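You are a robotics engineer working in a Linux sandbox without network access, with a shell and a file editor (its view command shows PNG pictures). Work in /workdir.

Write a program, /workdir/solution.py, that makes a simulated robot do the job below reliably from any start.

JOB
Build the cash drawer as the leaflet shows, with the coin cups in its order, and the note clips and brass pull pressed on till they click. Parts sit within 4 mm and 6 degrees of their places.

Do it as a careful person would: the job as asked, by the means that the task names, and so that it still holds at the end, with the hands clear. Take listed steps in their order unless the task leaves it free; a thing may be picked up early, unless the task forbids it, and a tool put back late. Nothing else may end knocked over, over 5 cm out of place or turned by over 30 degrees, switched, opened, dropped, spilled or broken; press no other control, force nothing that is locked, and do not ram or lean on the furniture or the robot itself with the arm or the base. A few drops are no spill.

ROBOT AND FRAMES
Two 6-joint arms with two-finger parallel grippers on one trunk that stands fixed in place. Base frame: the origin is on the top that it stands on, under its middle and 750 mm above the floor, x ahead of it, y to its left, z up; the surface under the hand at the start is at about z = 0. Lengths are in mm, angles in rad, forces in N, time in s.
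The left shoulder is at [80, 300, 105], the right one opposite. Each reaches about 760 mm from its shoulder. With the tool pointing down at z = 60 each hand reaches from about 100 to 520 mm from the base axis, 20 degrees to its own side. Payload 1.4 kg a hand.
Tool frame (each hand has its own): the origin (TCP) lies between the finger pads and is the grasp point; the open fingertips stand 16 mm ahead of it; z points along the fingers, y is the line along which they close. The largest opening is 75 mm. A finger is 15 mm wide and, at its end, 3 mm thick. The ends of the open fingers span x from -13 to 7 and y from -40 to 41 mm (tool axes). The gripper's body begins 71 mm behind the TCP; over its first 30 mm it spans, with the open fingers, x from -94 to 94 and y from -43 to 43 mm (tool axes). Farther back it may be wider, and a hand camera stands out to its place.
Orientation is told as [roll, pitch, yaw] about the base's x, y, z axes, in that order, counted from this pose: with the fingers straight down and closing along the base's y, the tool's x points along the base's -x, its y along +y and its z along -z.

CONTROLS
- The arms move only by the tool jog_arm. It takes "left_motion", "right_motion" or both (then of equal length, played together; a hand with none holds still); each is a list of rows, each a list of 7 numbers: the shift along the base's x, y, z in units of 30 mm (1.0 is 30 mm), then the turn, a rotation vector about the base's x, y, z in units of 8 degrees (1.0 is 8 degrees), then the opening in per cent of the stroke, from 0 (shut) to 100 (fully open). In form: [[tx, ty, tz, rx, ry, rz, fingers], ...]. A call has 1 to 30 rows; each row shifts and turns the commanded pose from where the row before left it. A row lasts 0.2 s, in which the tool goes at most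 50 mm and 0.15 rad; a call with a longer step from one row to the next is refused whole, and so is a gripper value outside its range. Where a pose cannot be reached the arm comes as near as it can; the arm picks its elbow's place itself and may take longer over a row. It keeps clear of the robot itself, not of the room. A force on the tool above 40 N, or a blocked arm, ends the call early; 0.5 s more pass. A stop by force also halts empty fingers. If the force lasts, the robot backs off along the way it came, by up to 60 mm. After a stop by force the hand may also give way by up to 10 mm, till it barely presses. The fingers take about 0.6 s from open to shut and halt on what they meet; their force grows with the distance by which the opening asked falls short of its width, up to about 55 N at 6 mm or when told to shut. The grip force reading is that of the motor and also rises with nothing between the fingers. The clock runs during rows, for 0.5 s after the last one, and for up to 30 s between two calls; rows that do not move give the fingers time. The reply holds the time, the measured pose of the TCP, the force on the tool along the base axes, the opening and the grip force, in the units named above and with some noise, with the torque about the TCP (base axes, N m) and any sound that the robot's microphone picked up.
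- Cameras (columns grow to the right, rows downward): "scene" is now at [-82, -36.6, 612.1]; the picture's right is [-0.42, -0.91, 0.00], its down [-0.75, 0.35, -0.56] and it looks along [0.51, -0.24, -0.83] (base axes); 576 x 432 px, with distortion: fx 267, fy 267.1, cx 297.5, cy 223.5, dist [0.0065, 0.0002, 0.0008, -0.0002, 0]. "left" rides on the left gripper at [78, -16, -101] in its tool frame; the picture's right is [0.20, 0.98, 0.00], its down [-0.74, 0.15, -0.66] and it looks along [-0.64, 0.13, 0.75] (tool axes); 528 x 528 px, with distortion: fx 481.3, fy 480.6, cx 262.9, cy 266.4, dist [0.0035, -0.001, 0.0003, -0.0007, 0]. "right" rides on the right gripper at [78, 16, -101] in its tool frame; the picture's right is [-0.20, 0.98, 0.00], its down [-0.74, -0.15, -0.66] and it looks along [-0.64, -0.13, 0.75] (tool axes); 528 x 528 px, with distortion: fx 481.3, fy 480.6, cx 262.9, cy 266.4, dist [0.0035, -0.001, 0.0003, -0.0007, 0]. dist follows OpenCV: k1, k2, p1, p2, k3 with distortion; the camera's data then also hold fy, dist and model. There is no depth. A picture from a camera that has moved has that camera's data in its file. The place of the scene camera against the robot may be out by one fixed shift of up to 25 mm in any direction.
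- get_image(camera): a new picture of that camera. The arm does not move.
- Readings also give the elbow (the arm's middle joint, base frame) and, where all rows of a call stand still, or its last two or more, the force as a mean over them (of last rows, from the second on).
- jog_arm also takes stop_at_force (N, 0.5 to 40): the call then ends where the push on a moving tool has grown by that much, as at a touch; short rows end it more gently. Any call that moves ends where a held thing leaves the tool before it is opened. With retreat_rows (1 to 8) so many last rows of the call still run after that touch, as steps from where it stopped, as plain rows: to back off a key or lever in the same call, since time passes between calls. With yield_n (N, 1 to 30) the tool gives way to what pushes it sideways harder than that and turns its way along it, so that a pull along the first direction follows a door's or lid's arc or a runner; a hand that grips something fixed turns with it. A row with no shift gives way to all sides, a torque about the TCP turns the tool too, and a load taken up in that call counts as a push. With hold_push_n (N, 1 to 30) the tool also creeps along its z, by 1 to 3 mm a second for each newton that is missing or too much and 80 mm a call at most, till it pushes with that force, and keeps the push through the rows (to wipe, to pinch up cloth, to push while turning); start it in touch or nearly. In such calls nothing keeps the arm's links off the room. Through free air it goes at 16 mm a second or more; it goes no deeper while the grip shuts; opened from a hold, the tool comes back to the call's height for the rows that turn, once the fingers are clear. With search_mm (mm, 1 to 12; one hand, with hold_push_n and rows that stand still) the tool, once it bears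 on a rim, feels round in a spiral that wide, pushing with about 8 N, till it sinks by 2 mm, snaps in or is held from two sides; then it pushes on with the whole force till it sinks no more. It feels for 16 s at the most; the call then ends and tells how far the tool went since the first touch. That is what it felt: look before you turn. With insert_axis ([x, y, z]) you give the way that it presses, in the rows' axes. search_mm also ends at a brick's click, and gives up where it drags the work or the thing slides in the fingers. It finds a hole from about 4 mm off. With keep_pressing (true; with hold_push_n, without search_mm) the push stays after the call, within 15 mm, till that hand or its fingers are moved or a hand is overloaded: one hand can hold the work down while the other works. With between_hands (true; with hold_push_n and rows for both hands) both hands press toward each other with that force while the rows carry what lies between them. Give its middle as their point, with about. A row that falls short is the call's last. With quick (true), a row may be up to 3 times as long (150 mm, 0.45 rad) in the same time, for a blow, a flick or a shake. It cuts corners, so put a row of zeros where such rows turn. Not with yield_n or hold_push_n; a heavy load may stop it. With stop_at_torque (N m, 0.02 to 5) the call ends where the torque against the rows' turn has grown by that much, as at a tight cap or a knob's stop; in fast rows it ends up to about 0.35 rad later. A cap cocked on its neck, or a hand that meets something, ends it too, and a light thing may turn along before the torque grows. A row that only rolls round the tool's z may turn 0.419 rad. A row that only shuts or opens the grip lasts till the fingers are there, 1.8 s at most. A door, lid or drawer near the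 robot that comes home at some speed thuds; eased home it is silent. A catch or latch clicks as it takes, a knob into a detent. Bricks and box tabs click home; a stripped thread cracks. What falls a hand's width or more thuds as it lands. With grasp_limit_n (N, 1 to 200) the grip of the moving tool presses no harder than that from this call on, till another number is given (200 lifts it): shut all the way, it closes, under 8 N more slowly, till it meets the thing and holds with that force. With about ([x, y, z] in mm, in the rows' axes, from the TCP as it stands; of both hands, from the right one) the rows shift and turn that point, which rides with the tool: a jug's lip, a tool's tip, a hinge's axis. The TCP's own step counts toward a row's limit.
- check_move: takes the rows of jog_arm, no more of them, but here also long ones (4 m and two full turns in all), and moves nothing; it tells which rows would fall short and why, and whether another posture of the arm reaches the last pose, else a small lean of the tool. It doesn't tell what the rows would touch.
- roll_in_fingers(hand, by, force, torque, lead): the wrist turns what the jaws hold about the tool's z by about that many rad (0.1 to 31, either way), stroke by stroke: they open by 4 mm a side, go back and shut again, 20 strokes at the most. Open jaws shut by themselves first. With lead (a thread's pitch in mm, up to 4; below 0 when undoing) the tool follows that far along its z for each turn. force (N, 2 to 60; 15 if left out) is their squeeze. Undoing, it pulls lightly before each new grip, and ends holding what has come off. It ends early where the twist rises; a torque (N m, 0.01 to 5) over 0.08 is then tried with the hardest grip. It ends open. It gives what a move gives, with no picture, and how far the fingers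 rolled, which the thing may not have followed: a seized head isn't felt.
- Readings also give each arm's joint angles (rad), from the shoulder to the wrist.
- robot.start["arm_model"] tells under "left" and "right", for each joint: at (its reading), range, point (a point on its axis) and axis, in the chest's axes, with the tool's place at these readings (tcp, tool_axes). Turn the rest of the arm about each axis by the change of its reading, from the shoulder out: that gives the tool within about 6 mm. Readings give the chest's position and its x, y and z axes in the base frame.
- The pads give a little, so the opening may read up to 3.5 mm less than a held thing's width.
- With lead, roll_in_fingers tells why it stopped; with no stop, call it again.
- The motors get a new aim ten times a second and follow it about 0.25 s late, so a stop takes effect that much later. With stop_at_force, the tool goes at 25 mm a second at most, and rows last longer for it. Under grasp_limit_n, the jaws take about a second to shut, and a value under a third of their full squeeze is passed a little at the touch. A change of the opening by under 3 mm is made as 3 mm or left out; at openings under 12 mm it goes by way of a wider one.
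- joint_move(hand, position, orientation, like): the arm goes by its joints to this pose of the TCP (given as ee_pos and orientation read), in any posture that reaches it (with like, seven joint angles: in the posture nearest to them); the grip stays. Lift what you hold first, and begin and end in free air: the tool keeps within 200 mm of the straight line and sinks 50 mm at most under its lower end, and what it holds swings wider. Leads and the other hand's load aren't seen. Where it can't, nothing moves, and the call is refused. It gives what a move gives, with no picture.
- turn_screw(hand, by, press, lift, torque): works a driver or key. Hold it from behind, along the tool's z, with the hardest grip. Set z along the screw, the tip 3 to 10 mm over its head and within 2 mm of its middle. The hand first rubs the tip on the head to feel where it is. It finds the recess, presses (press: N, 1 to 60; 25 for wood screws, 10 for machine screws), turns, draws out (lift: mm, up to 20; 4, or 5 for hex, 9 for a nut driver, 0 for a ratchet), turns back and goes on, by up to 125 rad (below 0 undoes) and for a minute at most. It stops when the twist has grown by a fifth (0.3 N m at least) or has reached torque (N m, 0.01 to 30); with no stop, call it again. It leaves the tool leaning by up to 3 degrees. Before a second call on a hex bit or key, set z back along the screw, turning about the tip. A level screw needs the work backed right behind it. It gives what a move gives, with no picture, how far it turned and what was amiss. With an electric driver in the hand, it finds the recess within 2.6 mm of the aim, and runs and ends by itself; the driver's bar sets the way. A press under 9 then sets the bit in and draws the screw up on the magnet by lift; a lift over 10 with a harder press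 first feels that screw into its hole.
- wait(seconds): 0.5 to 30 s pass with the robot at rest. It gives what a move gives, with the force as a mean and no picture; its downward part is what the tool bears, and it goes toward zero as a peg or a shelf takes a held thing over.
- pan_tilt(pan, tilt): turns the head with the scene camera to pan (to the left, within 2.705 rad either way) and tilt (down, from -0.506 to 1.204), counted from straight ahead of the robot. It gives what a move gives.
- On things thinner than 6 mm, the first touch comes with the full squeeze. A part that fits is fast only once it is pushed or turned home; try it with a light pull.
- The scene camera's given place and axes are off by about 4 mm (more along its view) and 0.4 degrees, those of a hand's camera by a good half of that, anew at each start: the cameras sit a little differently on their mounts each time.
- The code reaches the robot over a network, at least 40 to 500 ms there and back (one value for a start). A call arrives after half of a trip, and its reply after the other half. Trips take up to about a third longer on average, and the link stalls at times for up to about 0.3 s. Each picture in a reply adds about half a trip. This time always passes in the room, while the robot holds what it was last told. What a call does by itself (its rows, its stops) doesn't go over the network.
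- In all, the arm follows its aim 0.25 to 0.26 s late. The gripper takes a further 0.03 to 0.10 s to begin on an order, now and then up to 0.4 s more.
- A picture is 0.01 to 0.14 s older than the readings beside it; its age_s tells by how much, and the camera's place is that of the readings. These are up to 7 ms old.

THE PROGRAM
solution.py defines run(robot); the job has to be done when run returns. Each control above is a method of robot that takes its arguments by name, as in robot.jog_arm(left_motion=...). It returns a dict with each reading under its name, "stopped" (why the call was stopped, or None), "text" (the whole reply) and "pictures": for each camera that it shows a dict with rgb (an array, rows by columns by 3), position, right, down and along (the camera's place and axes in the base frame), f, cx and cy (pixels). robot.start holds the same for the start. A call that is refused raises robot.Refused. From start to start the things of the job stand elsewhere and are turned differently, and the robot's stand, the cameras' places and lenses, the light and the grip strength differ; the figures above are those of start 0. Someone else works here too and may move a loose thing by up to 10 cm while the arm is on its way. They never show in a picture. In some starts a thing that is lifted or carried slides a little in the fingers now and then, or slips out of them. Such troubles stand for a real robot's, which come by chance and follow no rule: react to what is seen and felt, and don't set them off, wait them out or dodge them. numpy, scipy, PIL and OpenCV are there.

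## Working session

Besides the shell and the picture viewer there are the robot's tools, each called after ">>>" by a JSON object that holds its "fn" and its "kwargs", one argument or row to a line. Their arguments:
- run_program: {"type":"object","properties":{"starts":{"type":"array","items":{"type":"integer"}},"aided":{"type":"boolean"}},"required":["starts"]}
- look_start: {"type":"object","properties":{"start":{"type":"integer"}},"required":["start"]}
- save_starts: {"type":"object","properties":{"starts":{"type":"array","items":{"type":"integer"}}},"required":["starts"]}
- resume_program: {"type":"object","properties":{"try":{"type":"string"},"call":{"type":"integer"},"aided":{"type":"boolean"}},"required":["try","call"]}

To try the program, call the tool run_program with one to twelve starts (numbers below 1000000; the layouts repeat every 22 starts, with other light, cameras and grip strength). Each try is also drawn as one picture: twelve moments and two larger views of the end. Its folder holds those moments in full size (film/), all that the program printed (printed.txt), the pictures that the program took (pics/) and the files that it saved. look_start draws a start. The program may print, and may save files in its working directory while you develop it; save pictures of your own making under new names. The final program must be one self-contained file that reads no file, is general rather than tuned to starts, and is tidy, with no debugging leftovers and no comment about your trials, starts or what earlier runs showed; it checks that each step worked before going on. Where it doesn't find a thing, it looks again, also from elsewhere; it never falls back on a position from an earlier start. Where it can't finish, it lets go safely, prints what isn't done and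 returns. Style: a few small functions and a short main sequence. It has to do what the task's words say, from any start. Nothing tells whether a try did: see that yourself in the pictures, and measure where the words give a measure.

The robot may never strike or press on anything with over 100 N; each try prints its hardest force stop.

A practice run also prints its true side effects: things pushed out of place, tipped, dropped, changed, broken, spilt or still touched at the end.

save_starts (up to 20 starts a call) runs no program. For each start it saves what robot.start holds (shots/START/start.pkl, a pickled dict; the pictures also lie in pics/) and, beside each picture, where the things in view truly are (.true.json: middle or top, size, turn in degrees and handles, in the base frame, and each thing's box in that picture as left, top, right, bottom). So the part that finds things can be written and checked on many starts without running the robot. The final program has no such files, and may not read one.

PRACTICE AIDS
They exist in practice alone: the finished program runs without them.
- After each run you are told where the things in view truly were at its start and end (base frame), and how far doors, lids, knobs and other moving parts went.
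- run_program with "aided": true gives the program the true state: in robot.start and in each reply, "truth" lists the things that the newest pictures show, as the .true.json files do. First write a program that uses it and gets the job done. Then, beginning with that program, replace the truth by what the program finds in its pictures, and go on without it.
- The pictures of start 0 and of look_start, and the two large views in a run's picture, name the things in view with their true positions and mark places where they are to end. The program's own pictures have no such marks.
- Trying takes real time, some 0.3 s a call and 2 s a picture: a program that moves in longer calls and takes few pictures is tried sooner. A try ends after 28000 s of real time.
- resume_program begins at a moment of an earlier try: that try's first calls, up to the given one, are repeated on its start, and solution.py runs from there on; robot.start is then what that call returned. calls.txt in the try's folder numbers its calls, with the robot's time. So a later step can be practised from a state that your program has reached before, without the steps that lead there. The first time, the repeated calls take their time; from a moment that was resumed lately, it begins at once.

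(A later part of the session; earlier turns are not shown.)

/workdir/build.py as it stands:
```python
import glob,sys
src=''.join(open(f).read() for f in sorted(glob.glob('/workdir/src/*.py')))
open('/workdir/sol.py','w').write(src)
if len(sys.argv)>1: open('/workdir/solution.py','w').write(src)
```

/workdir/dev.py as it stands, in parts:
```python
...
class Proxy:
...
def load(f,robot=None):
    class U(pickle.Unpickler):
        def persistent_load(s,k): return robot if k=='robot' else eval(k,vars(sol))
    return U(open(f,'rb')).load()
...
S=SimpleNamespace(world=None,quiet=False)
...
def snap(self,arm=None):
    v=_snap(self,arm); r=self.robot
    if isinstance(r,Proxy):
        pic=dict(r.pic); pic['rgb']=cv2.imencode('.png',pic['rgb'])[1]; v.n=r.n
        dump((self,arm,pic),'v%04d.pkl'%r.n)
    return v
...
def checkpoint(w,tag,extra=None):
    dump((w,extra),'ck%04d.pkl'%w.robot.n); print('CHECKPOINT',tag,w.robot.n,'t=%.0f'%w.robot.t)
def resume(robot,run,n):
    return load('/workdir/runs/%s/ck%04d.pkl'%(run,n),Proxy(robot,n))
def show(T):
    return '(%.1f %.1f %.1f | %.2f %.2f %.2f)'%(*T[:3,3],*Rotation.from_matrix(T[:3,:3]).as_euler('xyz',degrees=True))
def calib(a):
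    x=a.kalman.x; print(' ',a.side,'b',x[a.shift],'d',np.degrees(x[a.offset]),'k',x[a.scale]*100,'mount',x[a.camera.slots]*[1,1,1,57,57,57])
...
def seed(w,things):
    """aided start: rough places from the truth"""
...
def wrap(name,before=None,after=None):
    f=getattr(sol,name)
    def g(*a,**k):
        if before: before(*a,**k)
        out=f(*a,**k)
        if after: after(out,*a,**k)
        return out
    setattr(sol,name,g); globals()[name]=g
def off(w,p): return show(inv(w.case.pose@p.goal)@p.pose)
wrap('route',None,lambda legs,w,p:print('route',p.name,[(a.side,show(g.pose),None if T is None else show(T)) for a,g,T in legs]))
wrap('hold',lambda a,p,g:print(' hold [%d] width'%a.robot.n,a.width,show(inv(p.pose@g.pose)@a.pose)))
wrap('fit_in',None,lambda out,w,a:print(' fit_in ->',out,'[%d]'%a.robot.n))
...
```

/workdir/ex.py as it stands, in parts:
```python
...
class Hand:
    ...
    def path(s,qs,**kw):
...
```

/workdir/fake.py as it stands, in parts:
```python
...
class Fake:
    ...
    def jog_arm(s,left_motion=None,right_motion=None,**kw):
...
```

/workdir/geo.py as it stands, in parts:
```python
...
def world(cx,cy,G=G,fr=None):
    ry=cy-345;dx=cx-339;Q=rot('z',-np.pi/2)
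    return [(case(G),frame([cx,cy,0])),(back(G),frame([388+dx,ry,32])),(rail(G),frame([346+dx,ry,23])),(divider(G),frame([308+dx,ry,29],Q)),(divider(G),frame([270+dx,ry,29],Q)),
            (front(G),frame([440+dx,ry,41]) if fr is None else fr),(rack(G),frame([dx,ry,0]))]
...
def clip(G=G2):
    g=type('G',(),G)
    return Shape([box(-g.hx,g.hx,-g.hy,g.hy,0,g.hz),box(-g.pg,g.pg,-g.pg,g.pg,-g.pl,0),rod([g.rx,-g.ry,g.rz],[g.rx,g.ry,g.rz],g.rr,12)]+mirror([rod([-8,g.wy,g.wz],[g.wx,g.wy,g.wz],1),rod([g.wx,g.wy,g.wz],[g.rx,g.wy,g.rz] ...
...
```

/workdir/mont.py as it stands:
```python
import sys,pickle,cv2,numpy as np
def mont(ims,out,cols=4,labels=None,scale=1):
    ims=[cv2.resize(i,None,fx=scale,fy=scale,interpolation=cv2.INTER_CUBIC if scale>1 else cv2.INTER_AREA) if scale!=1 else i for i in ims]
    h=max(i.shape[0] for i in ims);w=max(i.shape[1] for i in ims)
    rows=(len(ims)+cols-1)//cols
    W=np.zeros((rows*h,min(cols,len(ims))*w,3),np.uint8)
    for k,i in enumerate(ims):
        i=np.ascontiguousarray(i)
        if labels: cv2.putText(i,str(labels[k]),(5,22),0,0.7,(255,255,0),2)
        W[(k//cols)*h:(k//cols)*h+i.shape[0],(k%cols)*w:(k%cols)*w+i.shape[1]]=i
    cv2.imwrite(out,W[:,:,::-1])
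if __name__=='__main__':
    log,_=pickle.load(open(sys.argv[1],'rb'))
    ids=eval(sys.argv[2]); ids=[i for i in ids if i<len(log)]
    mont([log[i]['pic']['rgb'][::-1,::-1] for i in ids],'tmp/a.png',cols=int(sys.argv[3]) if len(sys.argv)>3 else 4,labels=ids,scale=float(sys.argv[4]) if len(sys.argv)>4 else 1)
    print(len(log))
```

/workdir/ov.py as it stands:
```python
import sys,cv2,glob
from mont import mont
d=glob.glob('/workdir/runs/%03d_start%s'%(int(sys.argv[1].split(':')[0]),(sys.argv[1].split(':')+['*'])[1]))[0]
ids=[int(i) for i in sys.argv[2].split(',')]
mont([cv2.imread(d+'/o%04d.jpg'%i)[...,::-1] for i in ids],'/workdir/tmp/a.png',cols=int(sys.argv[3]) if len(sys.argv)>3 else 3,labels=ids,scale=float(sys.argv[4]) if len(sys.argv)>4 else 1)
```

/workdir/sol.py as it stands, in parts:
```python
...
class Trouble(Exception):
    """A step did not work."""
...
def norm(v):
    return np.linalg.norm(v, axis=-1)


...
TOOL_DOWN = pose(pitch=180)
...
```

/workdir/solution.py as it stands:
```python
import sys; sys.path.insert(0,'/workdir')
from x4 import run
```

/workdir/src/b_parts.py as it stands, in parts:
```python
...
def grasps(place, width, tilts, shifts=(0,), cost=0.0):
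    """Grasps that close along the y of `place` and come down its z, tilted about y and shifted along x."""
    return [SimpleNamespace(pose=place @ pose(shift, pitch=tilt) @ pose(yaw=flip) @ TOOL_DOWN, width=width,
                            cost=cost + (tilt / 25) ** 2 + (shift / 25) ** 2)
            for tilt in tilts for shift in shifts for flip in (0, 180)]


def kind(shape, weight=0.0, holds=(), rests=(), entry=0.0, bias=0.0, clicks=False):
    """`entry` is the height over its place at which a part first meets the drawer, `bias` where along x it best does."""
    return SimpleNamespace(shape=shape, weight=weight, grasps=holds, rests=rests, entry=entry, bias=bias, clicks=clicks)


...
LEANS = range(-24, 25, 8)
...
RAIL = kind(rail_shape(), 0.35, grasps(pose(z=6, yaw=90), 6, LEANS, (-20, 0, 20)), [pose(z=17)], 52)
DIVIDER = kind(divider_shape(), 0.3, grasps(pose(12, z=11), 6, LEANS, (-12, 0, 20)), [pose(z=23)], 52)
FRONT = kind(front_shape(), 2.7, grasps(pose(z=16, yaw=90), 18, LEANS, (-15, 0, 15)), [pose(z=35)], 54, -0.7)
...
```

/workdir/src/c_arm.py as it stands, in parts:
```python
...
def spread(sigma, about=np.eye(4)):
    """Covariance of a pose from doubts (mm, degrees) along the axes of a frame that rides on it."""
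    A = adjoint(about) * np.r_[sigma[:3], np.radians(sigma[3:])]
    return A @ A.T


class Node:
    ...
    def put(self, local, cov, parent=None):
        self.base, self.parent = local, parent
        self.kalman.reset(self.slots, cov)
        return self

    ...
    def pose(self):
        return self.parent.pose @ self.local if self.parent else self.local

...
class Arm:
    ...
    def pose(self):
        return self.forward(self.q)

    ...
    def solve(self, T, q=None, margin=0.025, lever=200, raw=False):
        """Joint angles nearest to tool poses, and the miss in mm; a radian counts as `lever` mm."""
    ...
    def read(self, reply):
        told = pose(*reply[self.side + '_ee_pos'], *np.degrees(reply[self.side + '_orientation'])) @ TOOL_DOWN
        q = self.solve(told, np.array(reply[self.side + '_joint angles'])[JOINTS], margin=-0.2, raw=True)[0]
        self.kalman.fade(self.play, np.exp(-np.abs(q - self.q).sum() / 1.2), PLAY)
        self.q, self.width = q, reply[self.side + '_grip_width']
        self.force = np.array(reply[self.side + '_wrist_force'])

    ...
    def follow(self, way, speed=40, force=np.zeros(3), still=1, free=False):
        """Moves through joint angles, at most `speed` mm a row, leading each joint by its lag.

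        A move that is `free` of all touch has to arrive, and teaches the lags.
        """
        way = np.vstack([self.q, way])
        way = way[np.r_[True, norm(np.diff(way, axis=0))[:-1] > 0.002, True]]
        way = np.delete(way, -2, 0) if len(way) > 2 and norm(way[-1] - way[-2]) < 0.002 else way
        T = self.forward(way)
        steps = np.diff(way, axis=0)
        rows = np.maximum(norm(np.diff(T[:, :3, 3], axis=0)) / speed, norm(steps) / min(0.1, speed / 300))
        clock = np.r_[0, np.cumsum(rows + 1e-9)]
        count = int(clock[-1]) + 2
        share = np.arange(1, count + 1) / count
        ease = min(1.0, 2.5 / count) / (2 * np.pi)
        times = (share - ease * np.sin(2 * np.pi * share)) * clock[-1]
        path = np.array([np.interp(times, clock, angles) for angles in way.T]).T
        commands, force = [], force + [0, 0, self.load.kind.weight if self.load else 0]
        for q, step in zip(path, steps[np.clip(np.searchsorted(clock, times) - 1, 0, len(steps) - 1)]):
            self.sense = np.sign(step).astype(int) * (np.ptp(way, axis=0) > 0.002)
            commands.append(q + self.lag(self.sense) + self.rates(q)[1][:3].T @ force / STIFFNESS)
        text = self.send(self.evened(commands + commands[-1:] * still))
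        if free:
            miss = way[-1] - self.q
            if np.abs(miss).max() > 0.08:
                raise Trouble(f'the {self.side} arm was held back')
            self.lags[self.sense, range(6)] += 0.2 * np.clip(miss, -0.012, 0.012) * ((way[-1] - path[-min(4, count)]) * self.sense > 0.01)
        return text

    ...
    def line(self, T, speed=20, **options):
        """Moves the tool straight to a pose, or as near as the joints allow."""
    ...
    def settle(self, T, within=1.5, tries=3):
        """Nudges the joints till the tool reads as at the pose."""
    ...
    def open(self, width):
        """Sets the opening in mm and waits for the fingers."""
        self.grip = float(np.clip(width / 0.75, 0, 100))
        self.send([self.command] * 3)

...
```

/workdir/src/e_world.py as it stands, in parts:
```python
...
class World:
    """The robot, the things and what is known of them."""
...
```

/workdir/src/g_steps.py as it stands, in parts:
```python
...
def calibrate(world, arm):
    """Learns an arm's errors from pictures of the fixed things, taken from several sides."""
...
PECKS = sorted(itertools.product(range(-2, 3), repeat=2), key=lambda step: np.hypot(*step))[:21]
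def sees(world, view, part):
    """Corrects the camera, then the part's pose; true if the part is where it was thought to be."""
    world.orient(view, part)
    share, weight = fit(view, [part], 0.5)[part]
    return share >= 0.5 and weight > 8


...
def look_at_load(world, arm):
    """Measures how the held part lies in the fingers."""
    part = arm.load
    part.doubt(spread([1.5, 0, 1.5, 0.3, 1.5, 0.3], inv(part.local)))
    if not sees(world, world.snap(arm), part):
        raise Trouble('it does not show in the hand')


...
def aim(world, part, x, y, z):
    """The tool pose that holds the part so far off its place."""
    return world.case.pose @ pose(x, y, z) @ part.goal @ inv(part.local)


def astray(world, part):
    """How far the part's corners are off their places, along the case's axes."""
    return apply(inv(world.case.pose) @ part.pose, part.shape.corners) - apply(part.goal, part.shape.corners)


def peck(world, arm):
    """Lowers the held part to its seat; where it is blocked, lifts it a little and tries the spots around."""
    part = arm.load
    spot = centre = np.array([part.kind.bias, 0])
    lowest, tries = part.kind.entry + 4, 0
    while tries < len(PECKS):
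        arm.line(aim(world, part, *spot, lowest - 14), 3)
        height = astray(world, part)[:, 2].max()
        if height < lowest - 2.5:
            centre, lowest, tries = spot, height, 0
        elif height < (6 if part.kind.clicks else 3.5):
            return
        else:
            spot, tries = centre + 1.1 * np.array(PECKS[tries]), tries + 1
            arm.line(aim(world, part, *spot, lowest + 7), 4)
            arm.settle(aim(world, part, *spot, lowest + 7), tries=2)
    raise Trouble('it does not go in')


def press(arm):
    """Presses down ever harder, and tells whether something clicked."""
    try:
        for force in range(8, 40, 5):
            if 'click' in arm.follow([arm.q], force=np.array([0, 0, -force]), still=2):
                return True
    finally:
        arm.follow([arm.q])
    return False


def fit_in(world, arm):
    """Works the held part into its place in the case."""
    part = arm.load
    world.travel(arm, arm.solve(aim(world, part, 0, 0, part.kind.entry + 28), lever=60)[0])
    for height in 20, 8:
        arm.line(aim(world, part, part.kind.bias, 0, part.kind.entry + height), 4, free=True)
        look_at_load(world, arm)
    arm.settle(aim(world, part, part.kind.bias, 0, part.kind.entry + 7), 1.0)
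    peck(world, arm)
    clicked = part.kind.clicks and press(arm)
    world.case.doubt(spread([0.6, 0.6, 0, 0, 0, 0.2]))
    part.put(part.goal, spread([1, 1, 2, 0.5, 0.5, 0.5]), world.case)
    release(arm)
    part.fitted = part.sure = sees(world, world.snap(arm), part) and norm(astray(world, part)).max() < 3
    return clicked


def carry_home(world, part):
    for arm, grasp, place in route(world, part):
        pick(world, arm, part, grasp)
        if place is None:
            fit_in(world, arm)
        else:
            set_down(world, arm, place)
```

```bash
cd /workdir; for r in 3 0; do sed -n '/===== back/,$p' runs/014_start$r/printed.txt | grep -v "^  fit [0-9]* cam 0.[01]mm" | cut -c1-150 | head -62; done
```

```text
===== back board
route back board [('right', '(0.0 0.0 12.0 | 180.00 -16.00 90.00)', None)]
  fit 24 cam 0.7mm 0.47deg 0.4s rack 0.68/61, cross r 0.82/128, divider 0.68/23, divider 0.80/63, oak fro 0.73/77
 hold [29] width 11.4 (0.8 -0.2 -0.1 | -0.09 0.04 0.11)
  [32] aim -0.0 0.0 72 (0.5 -0.8 74.3 | 0.15 -0.10 -0.12) F 3 2 1
  fit 33 cam 2.3mm 0.44deg 0.3s jig 0.80/36, case 0.66/33
  [34] aim 0.0 0.0 60 (-1.1 0.2 60.3 | 0.09 -0.21 0.08) F 3 2 0
  fit 35 cam 0.2mm 0.04deg 0.1s jig 0.81/44, case 0.68/27
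  [39] aim 0.0 -0.0 42 (0.3 0.9 46.8 | 0.11 -0.37 -0.02) F 2 2 1
  [40] aim 0.0 -0.0 33 (0.3 1.2 36.9 | 0.17 -0.44 0.08) F -0 0 1
  [41] aim 0.0 -0.0 23 (0.5 0.7 27.3 | 0.24 -0.65 -0.11) F 0 1 2
  [42] aim 0.0 -0.0 14 (0.1 1.2 19.1 | 0.29 -0.94 0.04) F -0 -0 2
  [43] aim 0.0 -0.0 6 (0.8 0.5 9.6 | 0.33 -0.56 0.04) F -3 -0 1
  [44] aim 0.0 -0.0 -4 (0.7 1.6 1.2 | 0.34 -0.45 0.07) F -3 -2 2
  [45] aim 0.0 -0.0 -12 (0.4 1.4 1.1 | 0.34 -0.45 0.07) F 2 1 8
 release [45] F [2.3 1.2 7.6]
  fit 50 cam 1.2mm 0.11deg 0.3s jig 0.83/55, case 0.80/57 d0.9/0.1
  fit 50 cam 0.2mm 0.04deg 0.1s back bo 0.83/119 d1.4/0.3
 fit_in -> False [50]
  fitted True (0.8 -0.2 1.1 | 0.10 0.18 -0.14)
CHECKPOINT back board 50 t=96
===== cross rail
route cross rail [('right', '(0.0 0.0 6.0 | 180.00 0.00 -90.00)', None)]
  fit 53 cam 1.0mm 0.50deg 0.4s jig 0.76/39, case 0.82/4, rack 0.67/84, divider 0.74/58, divider 0.80/83, oak fro 0.69/47
  fit 53 cam 0.3mm 0.08deg 0.1s cross r 0.80/116
 hold [57] width 5.1 (0.2 -0.1 -0.9 | 0.13 0.05 0.10)
  [60] aim 0.0 0.0 72 (0.1 -0.3 73.7 | 0.51 -0.68 -0.09) F -6 -6 -3
  fit 61 cam 1.2mm 0.70deg 0.4s jig 0.86/19, case 0.78/84, back bo 0.80/60 d1.2/0.4
  [62] aim -0.0 -0.0 60 (-0.5 0.3 62.0 | 0.22 -0.19 -0.17) F -5 -7 -2
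  fit 63 cam 1.3mm 0.29deg 0.1s jig 0.81/20, case 0.79/83, back bo 0.83/57
  [67] aim -0.0 -0.0 42 (-0.8 1.4 47.2 | 0.50 0.06 0.04) F 2 1 4
  [68] aim -0.0 -0.0 34 (-0.1 -3.4 40.9 | -0.67 -0.25 -0.15) F -1 1 4
  [69] aim -0.0 -0.0 29 (-1.1 -2.3 32.4 | -0.59 -0.15 0.07) F 1 2 5
  [70] aim -0.0 -0.0 20 (-0.3 -3.0 27.2 | -0.63 -0.03 -0.22) F 0 1 5
  [71] aim -0.0 -0.0 15 (-1.7 -2.1 24.3 | -0.74 0.07 0.05) F 2 2 9
  [72] aim -0.0 -0.0 12 (-1.0 -3.1 23.9 | -0.62 -0.04 -0.05) F 4 6 11
  [73] aim -0.0 -0.0 33 (-1.0 0.7 35.6 | -0.04 0.09 0.10) F -2 -5 -2
  [75] aim -0.0 -0.0 12 (1.2 -0.1 19.5 | -0.17 -0.46 0.28) F 2 1 6
  [76] aim -0.0 -0.0 6 (0.3 1.1 13.5 | 0.24 -0.40 0.36) F 1 -0 5
  [77] aim -0.0 -0.0 0 (1.2 1.1 8.9 | 0.54 -0.34 0.15) F -1 -2 5
  [78] aim -0.0 -0.0 -4 (0.6 1.4 6.4 | 0.49 -0.45 0.26) F -1 -2 6
  [79] aim -0.0 -0.0 -6 (0.8 1.7 2.1 | 0.50 -0.45 0.26) F -1 -2 6
  [80] aim -0.0 -0.0 -11 (0.5 2.0 -0.2 | 0.56 -0.57 0.32) F -1 -2 6
 release [80] F [-1.3 -2.1  6.4]
  fit 85 cam 0.9mm 0.20deg 0.3s jig 0.83/23, case 0.83/91, back bo 0.71/16
  fit 85 cam 0.3mm 0.06deg 0.1s cross r 0.84/89 d1.7/0.7
 fit_in -> False [85]
  fitted False (1.2 -1.2 -0.5 | 0.49 0.21 0.40)
CHECKPOINT cross rail 85 t=165
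===== divider
route divider [('right', '(12.0 0.0 11.0 | 180.00 24.00 180.00)', None)]
  fit 87 cam 2.6mm 0.47deg 0.2s rack 0.75/81, divider 0.82/78
  fit 87 cam 0.7mm 0.11deg 0.0s divider 0.82/85
 hold [91] width 5.1 (1.0 0.9 1.9 | 0.13 -0.01 -0.05)
  [94] aim -0.0 0.0 72 (1.0 0.7 72.2 | 0.05 0.23 -0.04) F 3 6 2
  fit 95 cam 1.4mm 0.46deg 0.3s case 0.80/44, back bo 0.83/149
  [96] aim 0.0 0.0 60 (0.2 2.0 59.9 | -0.08 -0.06 -0.11) F 4 6 2
  fit 97 cam 1.0mm 0.17deg 0.1s case 0.79/42, back bo 0.84/146
  [101] aim -0.0 0.0 42 (-0.4 2.3 45.5 | 0.18 -0.09 -0.04) F 3 4 2
  [102] aim -0.0 0.0 32 (-0.0 0.9 34.5 | 0.07 -0.02 0.19) F 1 4 2
  [103] aim -0.0 0.0 21 (-0.8 1.5 19.9 | -0.05 0.17 -0.04) F 0 2 3
  [104] aim -0.0 0.0 6 (1.0 1.0 15.5 | 0.20 0.20 0.07) F 2 5 8
===== back board
route back board [('right', '(0.0 0.0 12.0 | 180.00 0.00 90.00)', None)]
  fit 27 cam 2.4mm 0.22deg 0.3s rack 0.77/41, cross r 0.80/117, divider 0.74/15, divider 0.71/54, oak fro 0.80/96
 hold [33] width 11.7 (1.0 -0.5 -0.1 | 0.18 0.15 -0.13)
  [36] aim -0.0 0.0 72 (0.8 0.6 71.1 | -0.13 0.25 -0.12) F 7 2 1
  fit 37 cam 1.3mm 0.24deg 0.3s jig 0.81/38, case 0.79/75, rack 0.09/5
  [38] aim -0.0 0.0 60 (-0.3 -0.0 59.0 | -0.29 0.41 0.26) F 7 1 1
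  fit 39 cam 0.8mm 0.03deg 0.1s jig 0.82/48, case 0.80/72, rack 0.20/7
  [41] aim 0.0 0.0 42 (-0.1 0.4 42.3 | 0.20 -0.06 0.01) F -0 -0 2
  [42] aim 0.0 0.0 29 (-0.4 -0.4 28.7 | -0.26 -0.41 0.05) F -1 0 2
  [43] aim 0.0 0.0 15 (-0.4 0.2 16.2 | 0.15 -0.17 -0.00) F 0 0 1
  [44] aim 0.0 0.0 3 (0.0 -0.4 3.4 | -0.20 -0.11 0.01) F -1 -0 2
  [45] aim 0.0 0.0 -10 (-0.0 0.9 -0.3 | 0.15 -0.27 0.10) F 4 0 10
  [46] aim 0.0 0.0 -14 (0.1 -0.0 -0.8 | -0.07 -0.40 0.12) F 4 1 11
 release [46] F [ 3.5  1.  10.6]
  fit 51 cam 0.8mm 0.13deg 0.3s jig 0.81/50, case 0.81/89 d0.7/0.1, rack 0.66/60, cross r 0.82/12, divider 0.73/8, oak fro 0.62/8
 fit_in -> False [51]
  fitted True (0.7 -0.2 1.0 | -0.01 0.22 -0.16)
CHECKPOINT back board 51 t=131
===== cross rail
route cross rail [('right', '(0.0 0.0 6.0 | 180.00 0.00 90.00)', None)]
  fit 53 cam 0.8mm 0.20deg 0.3s rack 0.70/67, divider 0.74/56, divider 0.81/113, oak fro 0.69/28
 hold [59] width 5.2 (-0.9 0.6 -0.3 | -0.13 -0.12 0.10)
  [62] aim 0.0 0.0 72 (-0.2 -0.9 69.9 | -0.27 0.41 -0.12) F -0 -1 4
  fit 63 cam 0.6mm 0.17deg 0.3s jig 0.81/24, case 0.81/63, rack 0.57/47, oak fro 0.62/15
  [64] aim -0.0 -0.0 60 (-0.1 0.9 61.5 | -0.32 -0.41 0.24) F 4 2 2
  fit 65 cam 0.7mm 0.15deg 0.1s jig 0.76/27, case 0.77/54, rack 0.57/30, oak fro 0.70/9
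  [69] aim -0.0 -0.0 42 (0.1 -0.3 40.9 | -0.33 0.24 0.20) F -0 -1 2
  [70] aim -0.0 -0.0 28 (0.3 -0.4 25.4 | -0.09 0.31 0.00) F -0 -0 2
  [71] aim -0.0 -0.0 12 (-0.1 0.3 9.8 | -0.14 0.25 0.29) F 0 -0 3
  [72] aim -0.0 -0.0 -4 (0.2 -0.3 -0.5 | -0.09 0.15 -0.12) F -2 -0 9
  [73] aim -0.0 -0.0 -14 (-0.0 0.2 -1.2 | 0.04 -0.13 0.04) F -1 -0 18
 release [73] F [-1.2 -0.4 18.2]
  fit 78 cam 0.7mm 0.10deg 0.3s jig 0.74/18, case 0.82/120 d0.7/0.1, rack 0.69/26, divider 0.84/2, divider 0.84/2
 fit_in -> False [78]
  fitted True (0.2 0.1 -1.6 | -0.11 -0.05 -0.19)
CHECKPOINT cross rail 78 t=194
===== divider
route divider [('right', '(12.0 0.0 11.0 | 180.00 0.00 180.00)', None)]
  fit 80 cam 1.7mm 0.19deg 0.2s rack 0.71/65, divider 0.82/75
  fit 80 cam 1.1mm 0.12deg 0.0s divider 0.80/91
 hold [86] width 5.2 (-0.8 1.0 -0.1 | -0.60 0.02 -0.03)
  [89] aim 0.0 0.0 72 (-0.3 -0.9 70.8 | -0.09 0.14 -0.04) F -1 -1 3
  fit 90 cam 1.6mm 0.46deg 0.3s case 0.77/42, back bo 0.80/125 d1.0/0.1, cross r 0.71/21 d1.0/0.2
  [91] aim -0.0 0.0 60 (-0.3 0.5 60.3 | 0.19 -0.16 -0.29) F -1 -1 2
  fit 92 cam 0.5mm 0.16deg 0.1s case 0.73/37, back bo 0.79/120, cross r 0.78/26
  [94] aim -0.0 0.0 42 (-0.4 -0.2 41.9 | -0.01 -0.22 -0.13) F 1 -1 2
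  [95] aim -0.0 0.0 28 (-1.1 -0.7 28.1 | 0.04 -0.20 -0.02) F 0 0 2
  [96] aim -0.0 0.0 14 (-2.2 -0.9 16.7 | 0.05 -0.18 -0.13) F 1 1 5
  [97] aim -0.0 0.0 3 (-2.6 -0.5 15.7 | 0.06 -0.07 0.10) F 4 1 13
  [98] aim -0.0 0.0 24 (-1.7 -0.2 24.0 | 0.07 0.17 -0.02) F -6 -3 -2
  [100] aim -0.0 0.0 3 (-1.1 0.0 13.5 | 0.27 -0.27 -0.01) F 4 1 11
  [101] aim -0.0 0.0 0 (0.5 -0.5 9.8 | 0.23 -0.73 -0.11) F -0 -1 9
  [102] aim -0.0 0.0 -3 (0.5 -0.1 9.3 | 0.41 -0.84 -0.11) F 2 0 11
  [103] aim -0.0 0.0 18 (-0.1 -0.9 16.7 | 0.25 -0.15 -0.12) F -5 -2 -2
  [104] aim -0.0 0.0 -3 (0.3 -0.5 8.9 | 0.03 -0.54 0.00) F 5 1 12
  [105] aim -1.1 0.0 18 (-1.1 -0.5 17.4 | 0.16 -0.02 -0.01) F 0 0 -3
  [106] aim -1.1 0.0 -3 (0.1 0.0 9.1 | 0.03 -0.42 -0.23) F 5 1 14
  [107] aim -0.0 -1.1 18 (0.0 -1.6 17.3 | 0.08 -0.01 -0.12) F -0 0 -3
  [108] aim -0.0 -1.1 -3 (-0.7 -0.8 9.2 | 0.20 -0.23 -0.00) F 4 1 13
  [109] aim -0.0 1.1 18 (-0.4 0.3 16.4 | 0.01 0.28 -0.13) F -6 -3 -2
  [110] aim -0.0 1.1 -3 (0.0 0.1 9.2 | -0.04 -0.23 -0.11) F 5 1 13
```

```bash
cd /workdir; python - <<'E'
p='/workdir/src/b_parts.py'; s=open(p).read()
s=s.replace("grasps(pose(12, z=11), 6, LEANS, (-12, 0, 20))","grasps(pose(-16, z=10), 6, LEANS, (0, 8))")
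open(p,'w').write(s)
p='/workdir/src/g_steps.py'; s=open(p).read()
a=s.index("def peck("); b=s.index("def press(")
s=s[:a]+'''def peck(world, arm):
    """Lowers the held part to its seat; where it is blocked, lifts it a little and tries the spots around."""
    part = arm.load
    spot = centre = np.array([part.kind.bias, 0])
    lowest, tries = part.kind.entry + 4, 0
    while tries < len(PECKS):
        drift = np.clip(astray(world, part)[:, :2].mean(0) - spot, -1.5, 1.5)
        arm.line(aim(world, part, *spot - 0.6 * drift, lowest - 11 - min(tries, 5)), 3)
        height = astray(world, part)[:, 2].max()
        if height < lowest - 2.5:
            centre, lowest, tries = spot, height, 0
        elif height < (6 if part.kind.clicks else 3.5):
            return
        else:
            spot, tries = centre + 1.1 * np.array(PECKS[tries]), tries + 1
            arm.line(aim(world, part, *spot, lowest + 7), 4)
            if tries % 3 == 1:
                raised = astray(world, part)[:, 2].max()
                look_at_load(world, arm)
                lowest += astray(world, part)[:, 2].max() - raised
            arm.settle(aim(world, part, *spot, lowest + 7), tries=2)
    raise Trouble('it does not go in')


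'''+s[b:]
s=s.replace("""    part.fitted = part.sure = sees(world, world.snap(arm), part) and norm(astray(world, part)).max() < 3
""","""    part.fitted = part.sure = sees(world, world.snap(arm), part) and norm(astray(world, part)).max() < 4
    if part.fitted:
        part.put(part.goal, spread([0.4, 0.6, 0.2, 0.1, 0.1, 0.1]), world.case)
""")
open(p,'w').write(s)
p='/workdir/src/c_arm.py'; s=open(p).read()
s=s.replace("((way[-1] - path[-min(4, count)]) * self.sense > 0.01)","(steps[-3:].sum(0) * self.sense > 0.005)")
open(p,'w').write(s)
p='/workdir/dev.py'; s=open(p).read()
s=s.replace("def resume(robot,run,n):\n    return load('/workdir/runs/%s/ck%04d.pkl'%(run,n),Proxy(robot,n))","def resume(robot,run,n):\n    w,e=load('/workdir/runs/%s/ck%04d.pkl'%(run,n),Proxy(robot,n)); S.world=w\n    return w,e")
s=s.replace("wrap('hold',","wrap('look_at_load',None,lambda o,w,a:print('   in hand',show(a.load.local),'off',off(w,a.load) if a.load.goal is not None else ''))\nwrap('hold',")
open(p,'w').write(s)
E
python build.py
cat > x4.py <<'E'
from dev import *
import traceback,json
def cups(w,truth):
    for c,y in zip(w.cups,(113.5,70.5,21.5,-21.5,-70.5,-113.5)): c.goal=pose(-74.5,y,8)
def go(w,todo):
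    S.world=w
    for p in todo:
        if p.fitted or p.parent is w.case: continue
        print('=====',p.name); carry_home(w,p); print('  fitted',p.fitted,off(w,p)); p.sure=True; checkpoint(w,p.name)
        if not p.fitted: break
def run(robot):
    try:
        if os.path.exists('/workdir/from.txt'):
            r,n=open('/workdir/from.txt').read().split(); w,_=resume(robot,r,int(n))
        else:
            robot=Proxy(robot); w=World(robot); seed(w,robot.truth); L,R=w.arms; cups(w,robot.truth)
            for a in w.arms: calibrate(w,a); calib(a)
            checkpoint(w,'calibrated')
        go(w,[w.back,w.rail,*w.dividers,w.front,*w.cups,*w.clips,w.pull])
    except Trouble as e: print('TROUBLE',e)
    print('\n'*40)
E
echo "014_start0 78" > from.txt
```

```text
(no output)
```

>>> {"fn": "resume_program", "kwargs": {
  "try": "runs/014_start0",
  "call": 78,
  "aided": true
}}

```text
start 0: the program ran to its end; ended at 469 s after 115 calls; force stops 0; side effects: none; picture: runs/015_start0/film.png
truly, at the start (base frame, mm): notched cross rail middle [346.0, -560.0, 23.0], turned -90.0 degrees; drawer divider middle [270.0, -560.0, 29.0], turned -90.0 degrees; drawer divider middle [308.0, -560.0, 29.0], turned -90.0 degrees; grooved back board middle [388.0, -560.0, 32.0], turned -90.0 degrees; oak drawer front middle [440.0, -560.0, 41.0], turned -90.0 degrees; coin cup middle [95.0, 53.0, 27.0], turned -154.0 degrees; coin cup middle [310.0, 141.0, 27.0], turned -92.0 degrees; coin cup middle [320.0, 43.0, 27.0], turned 139.0 degrees; coin cup middle [194.0, -11.0, 27.0], turned -81.0 degrees; coin cup middle [121.0, -109.0, 27.0], turned -78.0 degrees; coin cup middle [190.0, 93.0, 27.0], turned 108.0 degrees; note clip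 middle [426.0, 150.0, 34.0], turned -90.0 degrees; note clip middle [426.0, 100.0, 34.0], turned -90.0 degrees; note clip middle [426.0, 50.0, 34.0], turned -90.0 degrees; brass edge pull middle [455.0, -21.0, 9.0], turned 37.0 degrees; yellow plug middle [331.0, 280.0, 7.0], turned -90.0 degrees
truly, at the end (base frame, mm): notched cross rail middle [296.0, -215.0, 25.0], turned -90.0 degrees; drawer divider middle [332.0, -169.0, 31.0], turned 0.0 degrees; drawer divider middle [331.0, -261.0, 31.0], turned 0.0 degrees; grooved back board middle [431.0, -215.0, 34.0], turned -90.0 degrees; oak drawer front middle [440.0, -560.0, 41.0], turned -90.0 degrees; coin cup middle [95.0, 53.0, 27.0], turned -154.0 degrees; coin cup middle [310.0, 141.0, 27.0], turned -92.0 degrees; coin cup middle [320.0, 43.0, 27.0], turned 139.0 degrees; coin cup middle [194.0, -11.0, 27.0], turned -81.0 degrees; coin cup middle [121.0, -109.0, 27.0], turned -78.0 degrees; coin cup middle [190.0, 93.0, 27.0], turned 108.0 degrees; note clip middle [426.0, 150.0, 34.0], turned -90.0 degrees; note clip middle [426.0, 100.0, 34.0], turned -90.0 degrees; note clip middle [426.0, 50.0, 34.0], turned -90.0 degrees; brass edge pull middle [455.0, -21.0, 9.0], turned 37.0 degrees; cash drawer leaflet middle [606.0, -426.0, 133.0], turned -96.0 degrees
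0.17 -0.09) F -1 1 2
  fit 160 cam 0.2mm 0.21deg 0.2s case 0.77/69, back bo 0.70/44, cross r 0.82/88, divider 0.81/45, oak fro 0.75/25
  fit 160 cam 0.0mm 0.00deg 0.3s divider 0.79/60 d0.7/0.1
   in hand (-15.7 -0.1 8.4 | 179.76 2.12 -179.98) off (-1.0 0.6 59.7 | -0.07 0.04 -0.00)
  [162] aim 0.2 -0.1 45 (-1.1 0.4 44.4 | -0.28 0.26 0.21) F 0 -0 2
  [163] aim 0.7 -0.2 34 (-1.2 1.1 34.3 | 0.14 0.39 0.19) F -1 1 1
  [164] aim 0.7 -0.7 24 (-1.6 -0.0 24.2 | -0.14 0.26 0.13) F 1 0 2
  [165] aim 0.9 0.0 14 (-1.7 0.8 16.0 | -0.04 0.50 0.06) F -1 -1 5
  [166] aim 0.9 -0.5 6 (-1.6 0.7 15.5 | -0.09 0.44 0.17) F 3 1 12
  [167] aim -0.0 0.0 24 (-1.9 0.6 24.2 | -0.06 0.04 0.22) F -0 0 -4
  fit 168 cam 0.9mm 0.11deg 0.3s case 0.77/43, back bo 0.66/29, cross r 0.80/84, divider 0.74/23, oak fro 0.78/10
  fit 168 cam 0.0mm 0.00deg 0.1s divider 0.77/54
   in hand (-15.9 -0.1 8.8 | 179.83 2.27 179.99) off (-2.3 0.7 22.8 | 0.07 0.00 0.26)
  [171] aim 0.9 -0.0 3 (-2.1 1.6 14.2 | 0.13 0.40 0.42) F 1 0 10
  [172] aim -1.1 -0.0 22 (-2.6 0.6 23.1 | -0.14 0.34 -0.21) F -0 -0 -4
  [174] aim -0.9 -0.1 2 (-2.1 1.3 14.5 | 0.11 0.34 0.05) F 4 1 14
  [175] aim -0.0 -1.1 22 (-2.3 -0.2 22.9 | 0.04 0.09 0.28) F -1 0 -4
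  [178] aim 0.9 -1.0 1 (-1.2 0.5 14.4 | 0.07 0.21 -0.13) F 4 -0 14
  [179] aim -0.0 1.1 22 (-1.0 1.6 22.7 | 0.12 0.04 -0.02) F 0 -1 -3
  fit 180 cam 0.6mm 0.22deg 0.3s case 0.80/43, back bo 0.76/28, cross r 0.81/86, divider 0.78/21, oak fro 0.80/10
  fit 180 cam 0.0mm 0.00deg 0.1s divider 0.77/55 d0.7/0.2
   in hand (-15.7 -0.1 8.1 | 179.80 2.48 -180.00) off (-0.9 0.6 23.0 | -0.01 -0.19 -0.22)
  [181] aim 0.5 1.4 1 (-0.3 1.4 14.8 | -0.08 -0.14 -0.27) F 5 -0 16
  [182] aim 1.1 -0.0 23 (-0.4 -0.2 22.2 | -0.11 0.26 -0.15) F -2 1 -3
  [184] aim 1.5 0.2 0 (1.7 1.3 3.4 | 0.03 0.08 0.08) F 1 -0 5
  [185] aim 0.8 -0.8 -7 (0.9 -0.3 -0.6 | 0.06 -0.05 0.09) F 1 1 9
  [186] aim 1.2 0.2 -12 (0.9 1.0 -0.8 | 0.04 -0.05 0.09) F 5 -1 14
 release [186] F [ 5.2 -0.6 14.2]
  fit 191 cam 0.9mm 0.10deg 0.4s case 0.79/32, back bo 0.83/77, cross r 0.84/89, divider 0.81/23
  fit 191 cam 0.0mm 0.00deg 0.1s divider 0.81/90
 fit_in -> False [191]
  fitted True (-0.0 -0.0 0.0 | 0.00 0.00 -0.00)
CHECKPOINT divider 191 t=460
===== oak front
route oak front [('right', '(0.0 15.0 16.0 | -180.00 -16.00 -90.00)', None)]
  fit 193 cam 3.8mm 0.81deg 0.2s jig 0.49/12, case 0.66/3, rack 0.62/71
  fit 193 cam 0.0mm 0.00deg 0.1s oak fro 0.46/148
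TROUBLE it is not where it was
```

```bash
cd /workdir; cat > lg.sh <<'E'
grep -v "^  fit [0-9]* cam 0.[01]mm\|^$\|^ release\|^ fit_in" runs/$1/printed.txt | cut -c1-${2:-140}
E
sh lg.sh 015_start0 | grep -v "^  fit [0-9]"
```

```text
===== divider
route divider [('right', '(-16.0 0.0 10.0 | 180.00 0.00 180.00)', None)]
 hold [84] width 5.2 (-0.6 -0.1 1.6 | 0.05 -0.13 -0.05)
  [87] aim -0.0 -0.0 72 (-1.7 -0.4 71.4 | 0.02 0.20 -0.14) F -0 -0 1
   in hand (-15.6 -0.0 7.7 | 179.91 1.55 179.98) off (-0.1 -1.7 71.5 | -0.53 -1.78 -0.26)
  [89] aim -0.0 -0.0 60 (-1.8 0.3 57.9 | 0.14 0.10 0.19) F -1 0 2
   in hand (-15.7 -0.0 8.0 | 179.88 1.84 179.91) off (-2.1 1.5 57.8 | 0.13 -0.26 0.42)
  [93] aim -0.1 -0.0 45 (-1.6 0.5 43.5 | -0.03 0.05 -0.18) F -1 -0 1
  [94] aim 0.9 -0.3 33 (-0.3 -0.4 31.9 | -0.03 0.29 -0.03) F -0 1 2
  [95] aim 0.2 0.3 21 (-1.0 0.7 20.7 | -0.02 0.08 0.09) F 1 0 1
  [96] aim 0.6 -0.4 10 (-1.4 -0.6 16.1 | -0.00 0.14 -0.04) F 2 2 9
  [97] aim 0.8 0.4 5 (-1.7 0.3 15.7 | -0.01 0.20 0.08) F 2 1 12
  [98] aim 0.0 0.0 23 (-2.2 -1.0 22.0 | 0.12 0.08 -0.16) F -1 0 -3
   in hand (-15.9 -0.0 7.9 | 179.88 1.90 179.93) off (-1.4 -0.6 21.0 | 0.06 0.11 -0.13)
  [101] aim -0.2 -0.3 3 (-1.2 -0.1 15.1 | 0.21 -0.28 -0.13) F 4 2 14
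  [102] aim -1.1 -0.0 22 (-2.4 -0.3 20.3 | 0.16 0.00 -0.03) F -2 -0 -3
  [104] aim -1.0 -0.0 2 (-2.1 0.5 15.2 | 0.17 -0.05 -0.04) F 5 2 14
  [105] aim -0.0 -1.1 22 (-1.3 -1.3 20.8 | 0.04 -0.11 0.13) F -3 -0 -3
  [107] aim -0.1 -1.3 1 (-0.7 -0.2 15.0 | 0.59 -0.27 0.12) F 4 1 15
  [108] aim 0.0 1.1 22 (-0.5 0.5 20.6 | 0.16 -0.11 -0.05) F -5 -3 -2
   in hand (-15.7 -0.0 7.5 | 179.86 1.90 179.96) off (0.6 -0.4 21.0 | 0.11 -0.23 -0.28)
  [111] aim -0.3 1.7 1 (-0.6 1.4 15.4 | 0.40 -0.38 -0.16) F 5 -0 15
  [112] aim 1.1 -0.0 23 (-0.4 -2.0 20.8 | -0.07 0.01 0.02) F -6 -2 -1
  [114] aim 1.1 -0.1 -0 (-0.3 0.2 15.4 | 0.33 -0.14 -0.15) F 4 2 15
  [115] aim -1.1 -1.1 23 (-1.7 -1.5 22.4 | 0.19 -0.09 0.03) F 0 0 -4
  [116] aim -0.7 -0.9 -0 (-1.3 -0.8 15.6 | 0.36 -0.48 -0.13) F 5 1 17
  [117] aim -1.1 1.1 23 (-1.3 0.2 20.0 | 0.10 -0.08 -0.25) F -3 -3 -2
   in hand (-15.7 -0.0 7.5 | 179.82 1.96 179.92) off (-1.1 -0.3 19.8 | 0.06 -0.15 -0.31)
  [120] aim -1.4 1.5 -0 (-1.5 1.5 15.6 | 0.31 -0.19 -0.07) F 4 1 17
  [121] aim 1.1 -1.1 23 (-0.4 -1.8 21.6 | -0.09 0.04 0.23) F -6 -3 -2
  [123] aim 1.3 -0.9 -0 (0.5 -0.0 15.8 | 0.38 -0.52 0.08) F 5 1 16
  [124] aim 1.1 1.1 23 (0.4 0.5 21.0 | -0.06 0.11 -0.15) F -4 -4 -2
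  [125] aim 1.5 1.5 -0 (0.3 1.1 15.4 | 0.18 0.00 -0.15) F 3 1 14
  [126] aim -2.2 -0.0 23 (-1.3 -0.1 22.1 | 0.07 -0.23 -0.14) F 1 0 -3
   in hand (-15.7 -0.0 7.5 | 179.81 1.79 179.96) off (-1.3 -0.5 21.1 | -0.04 0.07 -0.18)
  [128] aim -2.8 0.3 -1 (-2.1 0.9 15.2 | 0.39 -0.73 -0.04) F 4 0 17
  [129] aim -0.0 -2.2 22 (-2.3 -2.0 19.2 | 0.02 0.18 0.11) F -6 -2 -2
  [132] aim 0.5 -2.3 -1 (-0.9 -1.4 15.2 | 0.72 -0.27 0.13) F 4 2 16
  [133] aim 0.0 2.2 22 (-0.8 0.7 21.1 | -0.11 0.16 -0.26) F -4 -2 -1
  [136] aim -0.2 2.6 -1 (-1.2 2.4 15.2 | -0.01 -0.01 -0.25) F 4 1 17
  [137] aim 2.2 -0.0 22 (0.1 -0.7 19.3 | -0.24 0.33 -0.08) F -4 -1 -2
   in hand (-15.6 -0.0 7.5 | 179.76 1.67 -179.99) off (-0.4 -0.1 19.9 | -0.36 0.35 0.18)
  [140] aim 2.6 -0.4 -1 (1.1 0.3 2.1 | -0.03 -0.09 0.10) F -0 2 6
  [141] aim 2.9 -0.2 -9 (0.7 0.4 -0.0 | -0.03 -0.09 0.10) F 2 2 11
  fitted True (0.0 0.0 0.0 | 0.00 0.00 0.00)
CHECKPOINT divider 146 t=356
===== divider
route divider [('right', '(-16.0 0.0 10.0 | 180.00 0.00 180.00)', None)]
 hold [154] width 5.2 (-0.3 0.7 0.8 | -0.21 0.36 0.18)
  [157] aim -0.0 -0.0 72 (-0.7 0.1 71.0 | 0.15 0.09 -0.13) F 0 -0 2
   in hand (-15.9 -0.1 9.0 | 179.83 2.03 179.98) off (-0.8 0.2 71.2 | -0.02 -1.62 -0.11)
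  [159] aim 0.0 0.0 60 (-0.9 0.8 59.0 | 0.16 0.17 -0.09) F -1 1 2
   in hand (-15.7 -0.1 8.4 | 179.76 2.12 -179.98) off (-1.0 0.6 59.7 | -0.07 0.04 -0.00)
  [162] aim 0.2 -0.1 45 (-1.1 0.4 44.4 | -0.28 0.26 0.21) F 0 -0 2
  [163] aim 0.7 -0.2 34 (-1.2 1.1 34.3 | 0.14 0.39 0.19) F -1 1 1
  [164] aim 0.7 -0.7 24 (-1.6 -0.0 24.2 | -0.14 0.26 0.13) F 1 0 2
  [165] aim 0.9 0.0 14 (-1.7 0.8 16.0 | -0.04 0.50 0.06) F -1 -1 5
  [166] aim 0.9 -0.5 6 (-1.6 0.7 15.5 | -0.09 0.44 0.17) F 3 1 12
  [167] aim -0.0 0.0 24 (-1.9 0.6 24.2 | -0.06 0.04 0.22) F -0 0 -4
   in hand (-15.9 -0.1 8.8 | 179.83 2.27 179.99) off (-2.3 0.7 22.8 | 0.07 0.00 0.26)
  [171] aim 0.9 -0.0 3 (-2.1 1.6 14.2 | 0.13 0.40 0.42) F 1 0 10
  [172] aim -1.1 -0.0 22 (-2.6 0.6 23.1 | -0.14 0.34 -0.21) F -0 -0 -4
  [174] aim -0.9 -0.1 2 (-2.1 1.3 14.5 | 0.11 0.34 0.05) F 4 1 14
  [175] aim -0.0 -1.1 22 (-2.3 -0.2 22.9 | 0.04 0.09 0.28) F -1 0 -4
  [178] aim 0.9 -1.0 1 (-1.2 0.5 14.4 | 0.07 0.21 -0.13) F 4 -0 14
  [179] aim -0.0 1.1 22 (-1.0 1.6 22.7 | 0.12 0.04 -0.02) F 0 -1 -3
   in hand (-15.7 -0.1 8.1 | 179.80 2.48 -180.00) off (-0.9 0.6 23.0 | -0.01 -0.19 -0.22)
  [181] aim 0.5 1.4 1 (-0.3 1.4 14.8 | -0.08 -0.14 -0.27) F 5 -0 16
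  [182] aim 1.1 -0.0 23 (-0.4 -0.2 22.2 | -0.11 0.26 -0.15) F -2 1 -3
  [184] aim 1.5 0.2 0 (1.7 1.3 3.4 | 0.03 0.08 0.08) F 1 -0 5
  [185] aim 0.8 -0.8 -7 (0.9 -0.3 -0.6 | 0.06 -0.05 0.09) F 1 1 9
  [186] aim 1.2 0.2 -12 (0.9 1.0 -0.8 | 0.04 -0.05 0.09) F 5 -1 14
  fitted True (-0.0 -0.0 0.0 | 0.00 0.00 -0.00)
CHECKPOINT divider 191 t=460
===== oak front
route oak front [('right', '(0.0 15.0 16.0 | -180.00 -16.00 -90.00)', None)]
TROUBLE it is not where it was
```

```bash
cd /workdir; python ov.py 15 193,168,191 3 1.1
cat > x5.py <<'E'
from dev import *
def run(robot):
    w,a,pic=load('/workdir/runs/015_start0/v0099.pkl',Proxy(robot,99)); S.world=w; p=a.load
    for x,y in (-2,0),(-1,1),(-2,-1),(0,0):
        a.line(aim(w,p,x,y,22),4); a.settle(aim(w,p,x,y,22)); a.line(aim(w,p,x,y,14),3); print('start',off(w,p),a.force)
        t=w.robot.t
        r=w.robot.jog_arm(right_motion=[[0]*6+[0]]*2,hold_push_n=8,search_mm=3,insert_axis=[0,0,-1]); a.read(r)
        print('after %.1fs'%(w.robot.t-t),off(w,p),a.force)
        o=r['right_orientation']; r=w.robot.joint_move(hand='right',position=r['right_ee_pos'],orientation=o); a.read(r)
        a.command=a.solve(pose(*r['right_ee_pos'],*np.degrees(o))@TOOL_DOWN,a.q,raw=True)[0]; print('reset',off(w,p),a.force)
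    look_at_load(w,a)
E
sed -i 's/x4/x5/' solution.py; ls runs/015_start0/v0*|head -5; sed -n 95,101p runs/015_start0/calls.txt
```

```text
runs/015_start0/v0080.pkl
runs/015_start0/v0088.pkl
runs/015_start0/v0090.pkl
runs/015_start0/v0099.pkl
runs/015_start0/v0109.pkl
95 237.2 s jog_arm
96 239.8 s jog_arm
97 242.6 s jog_arm
98 244.7 s jog_arm
99 245.2 s get_image
100 247.5 s jog_arm
101 250.9 s jog_arm
```

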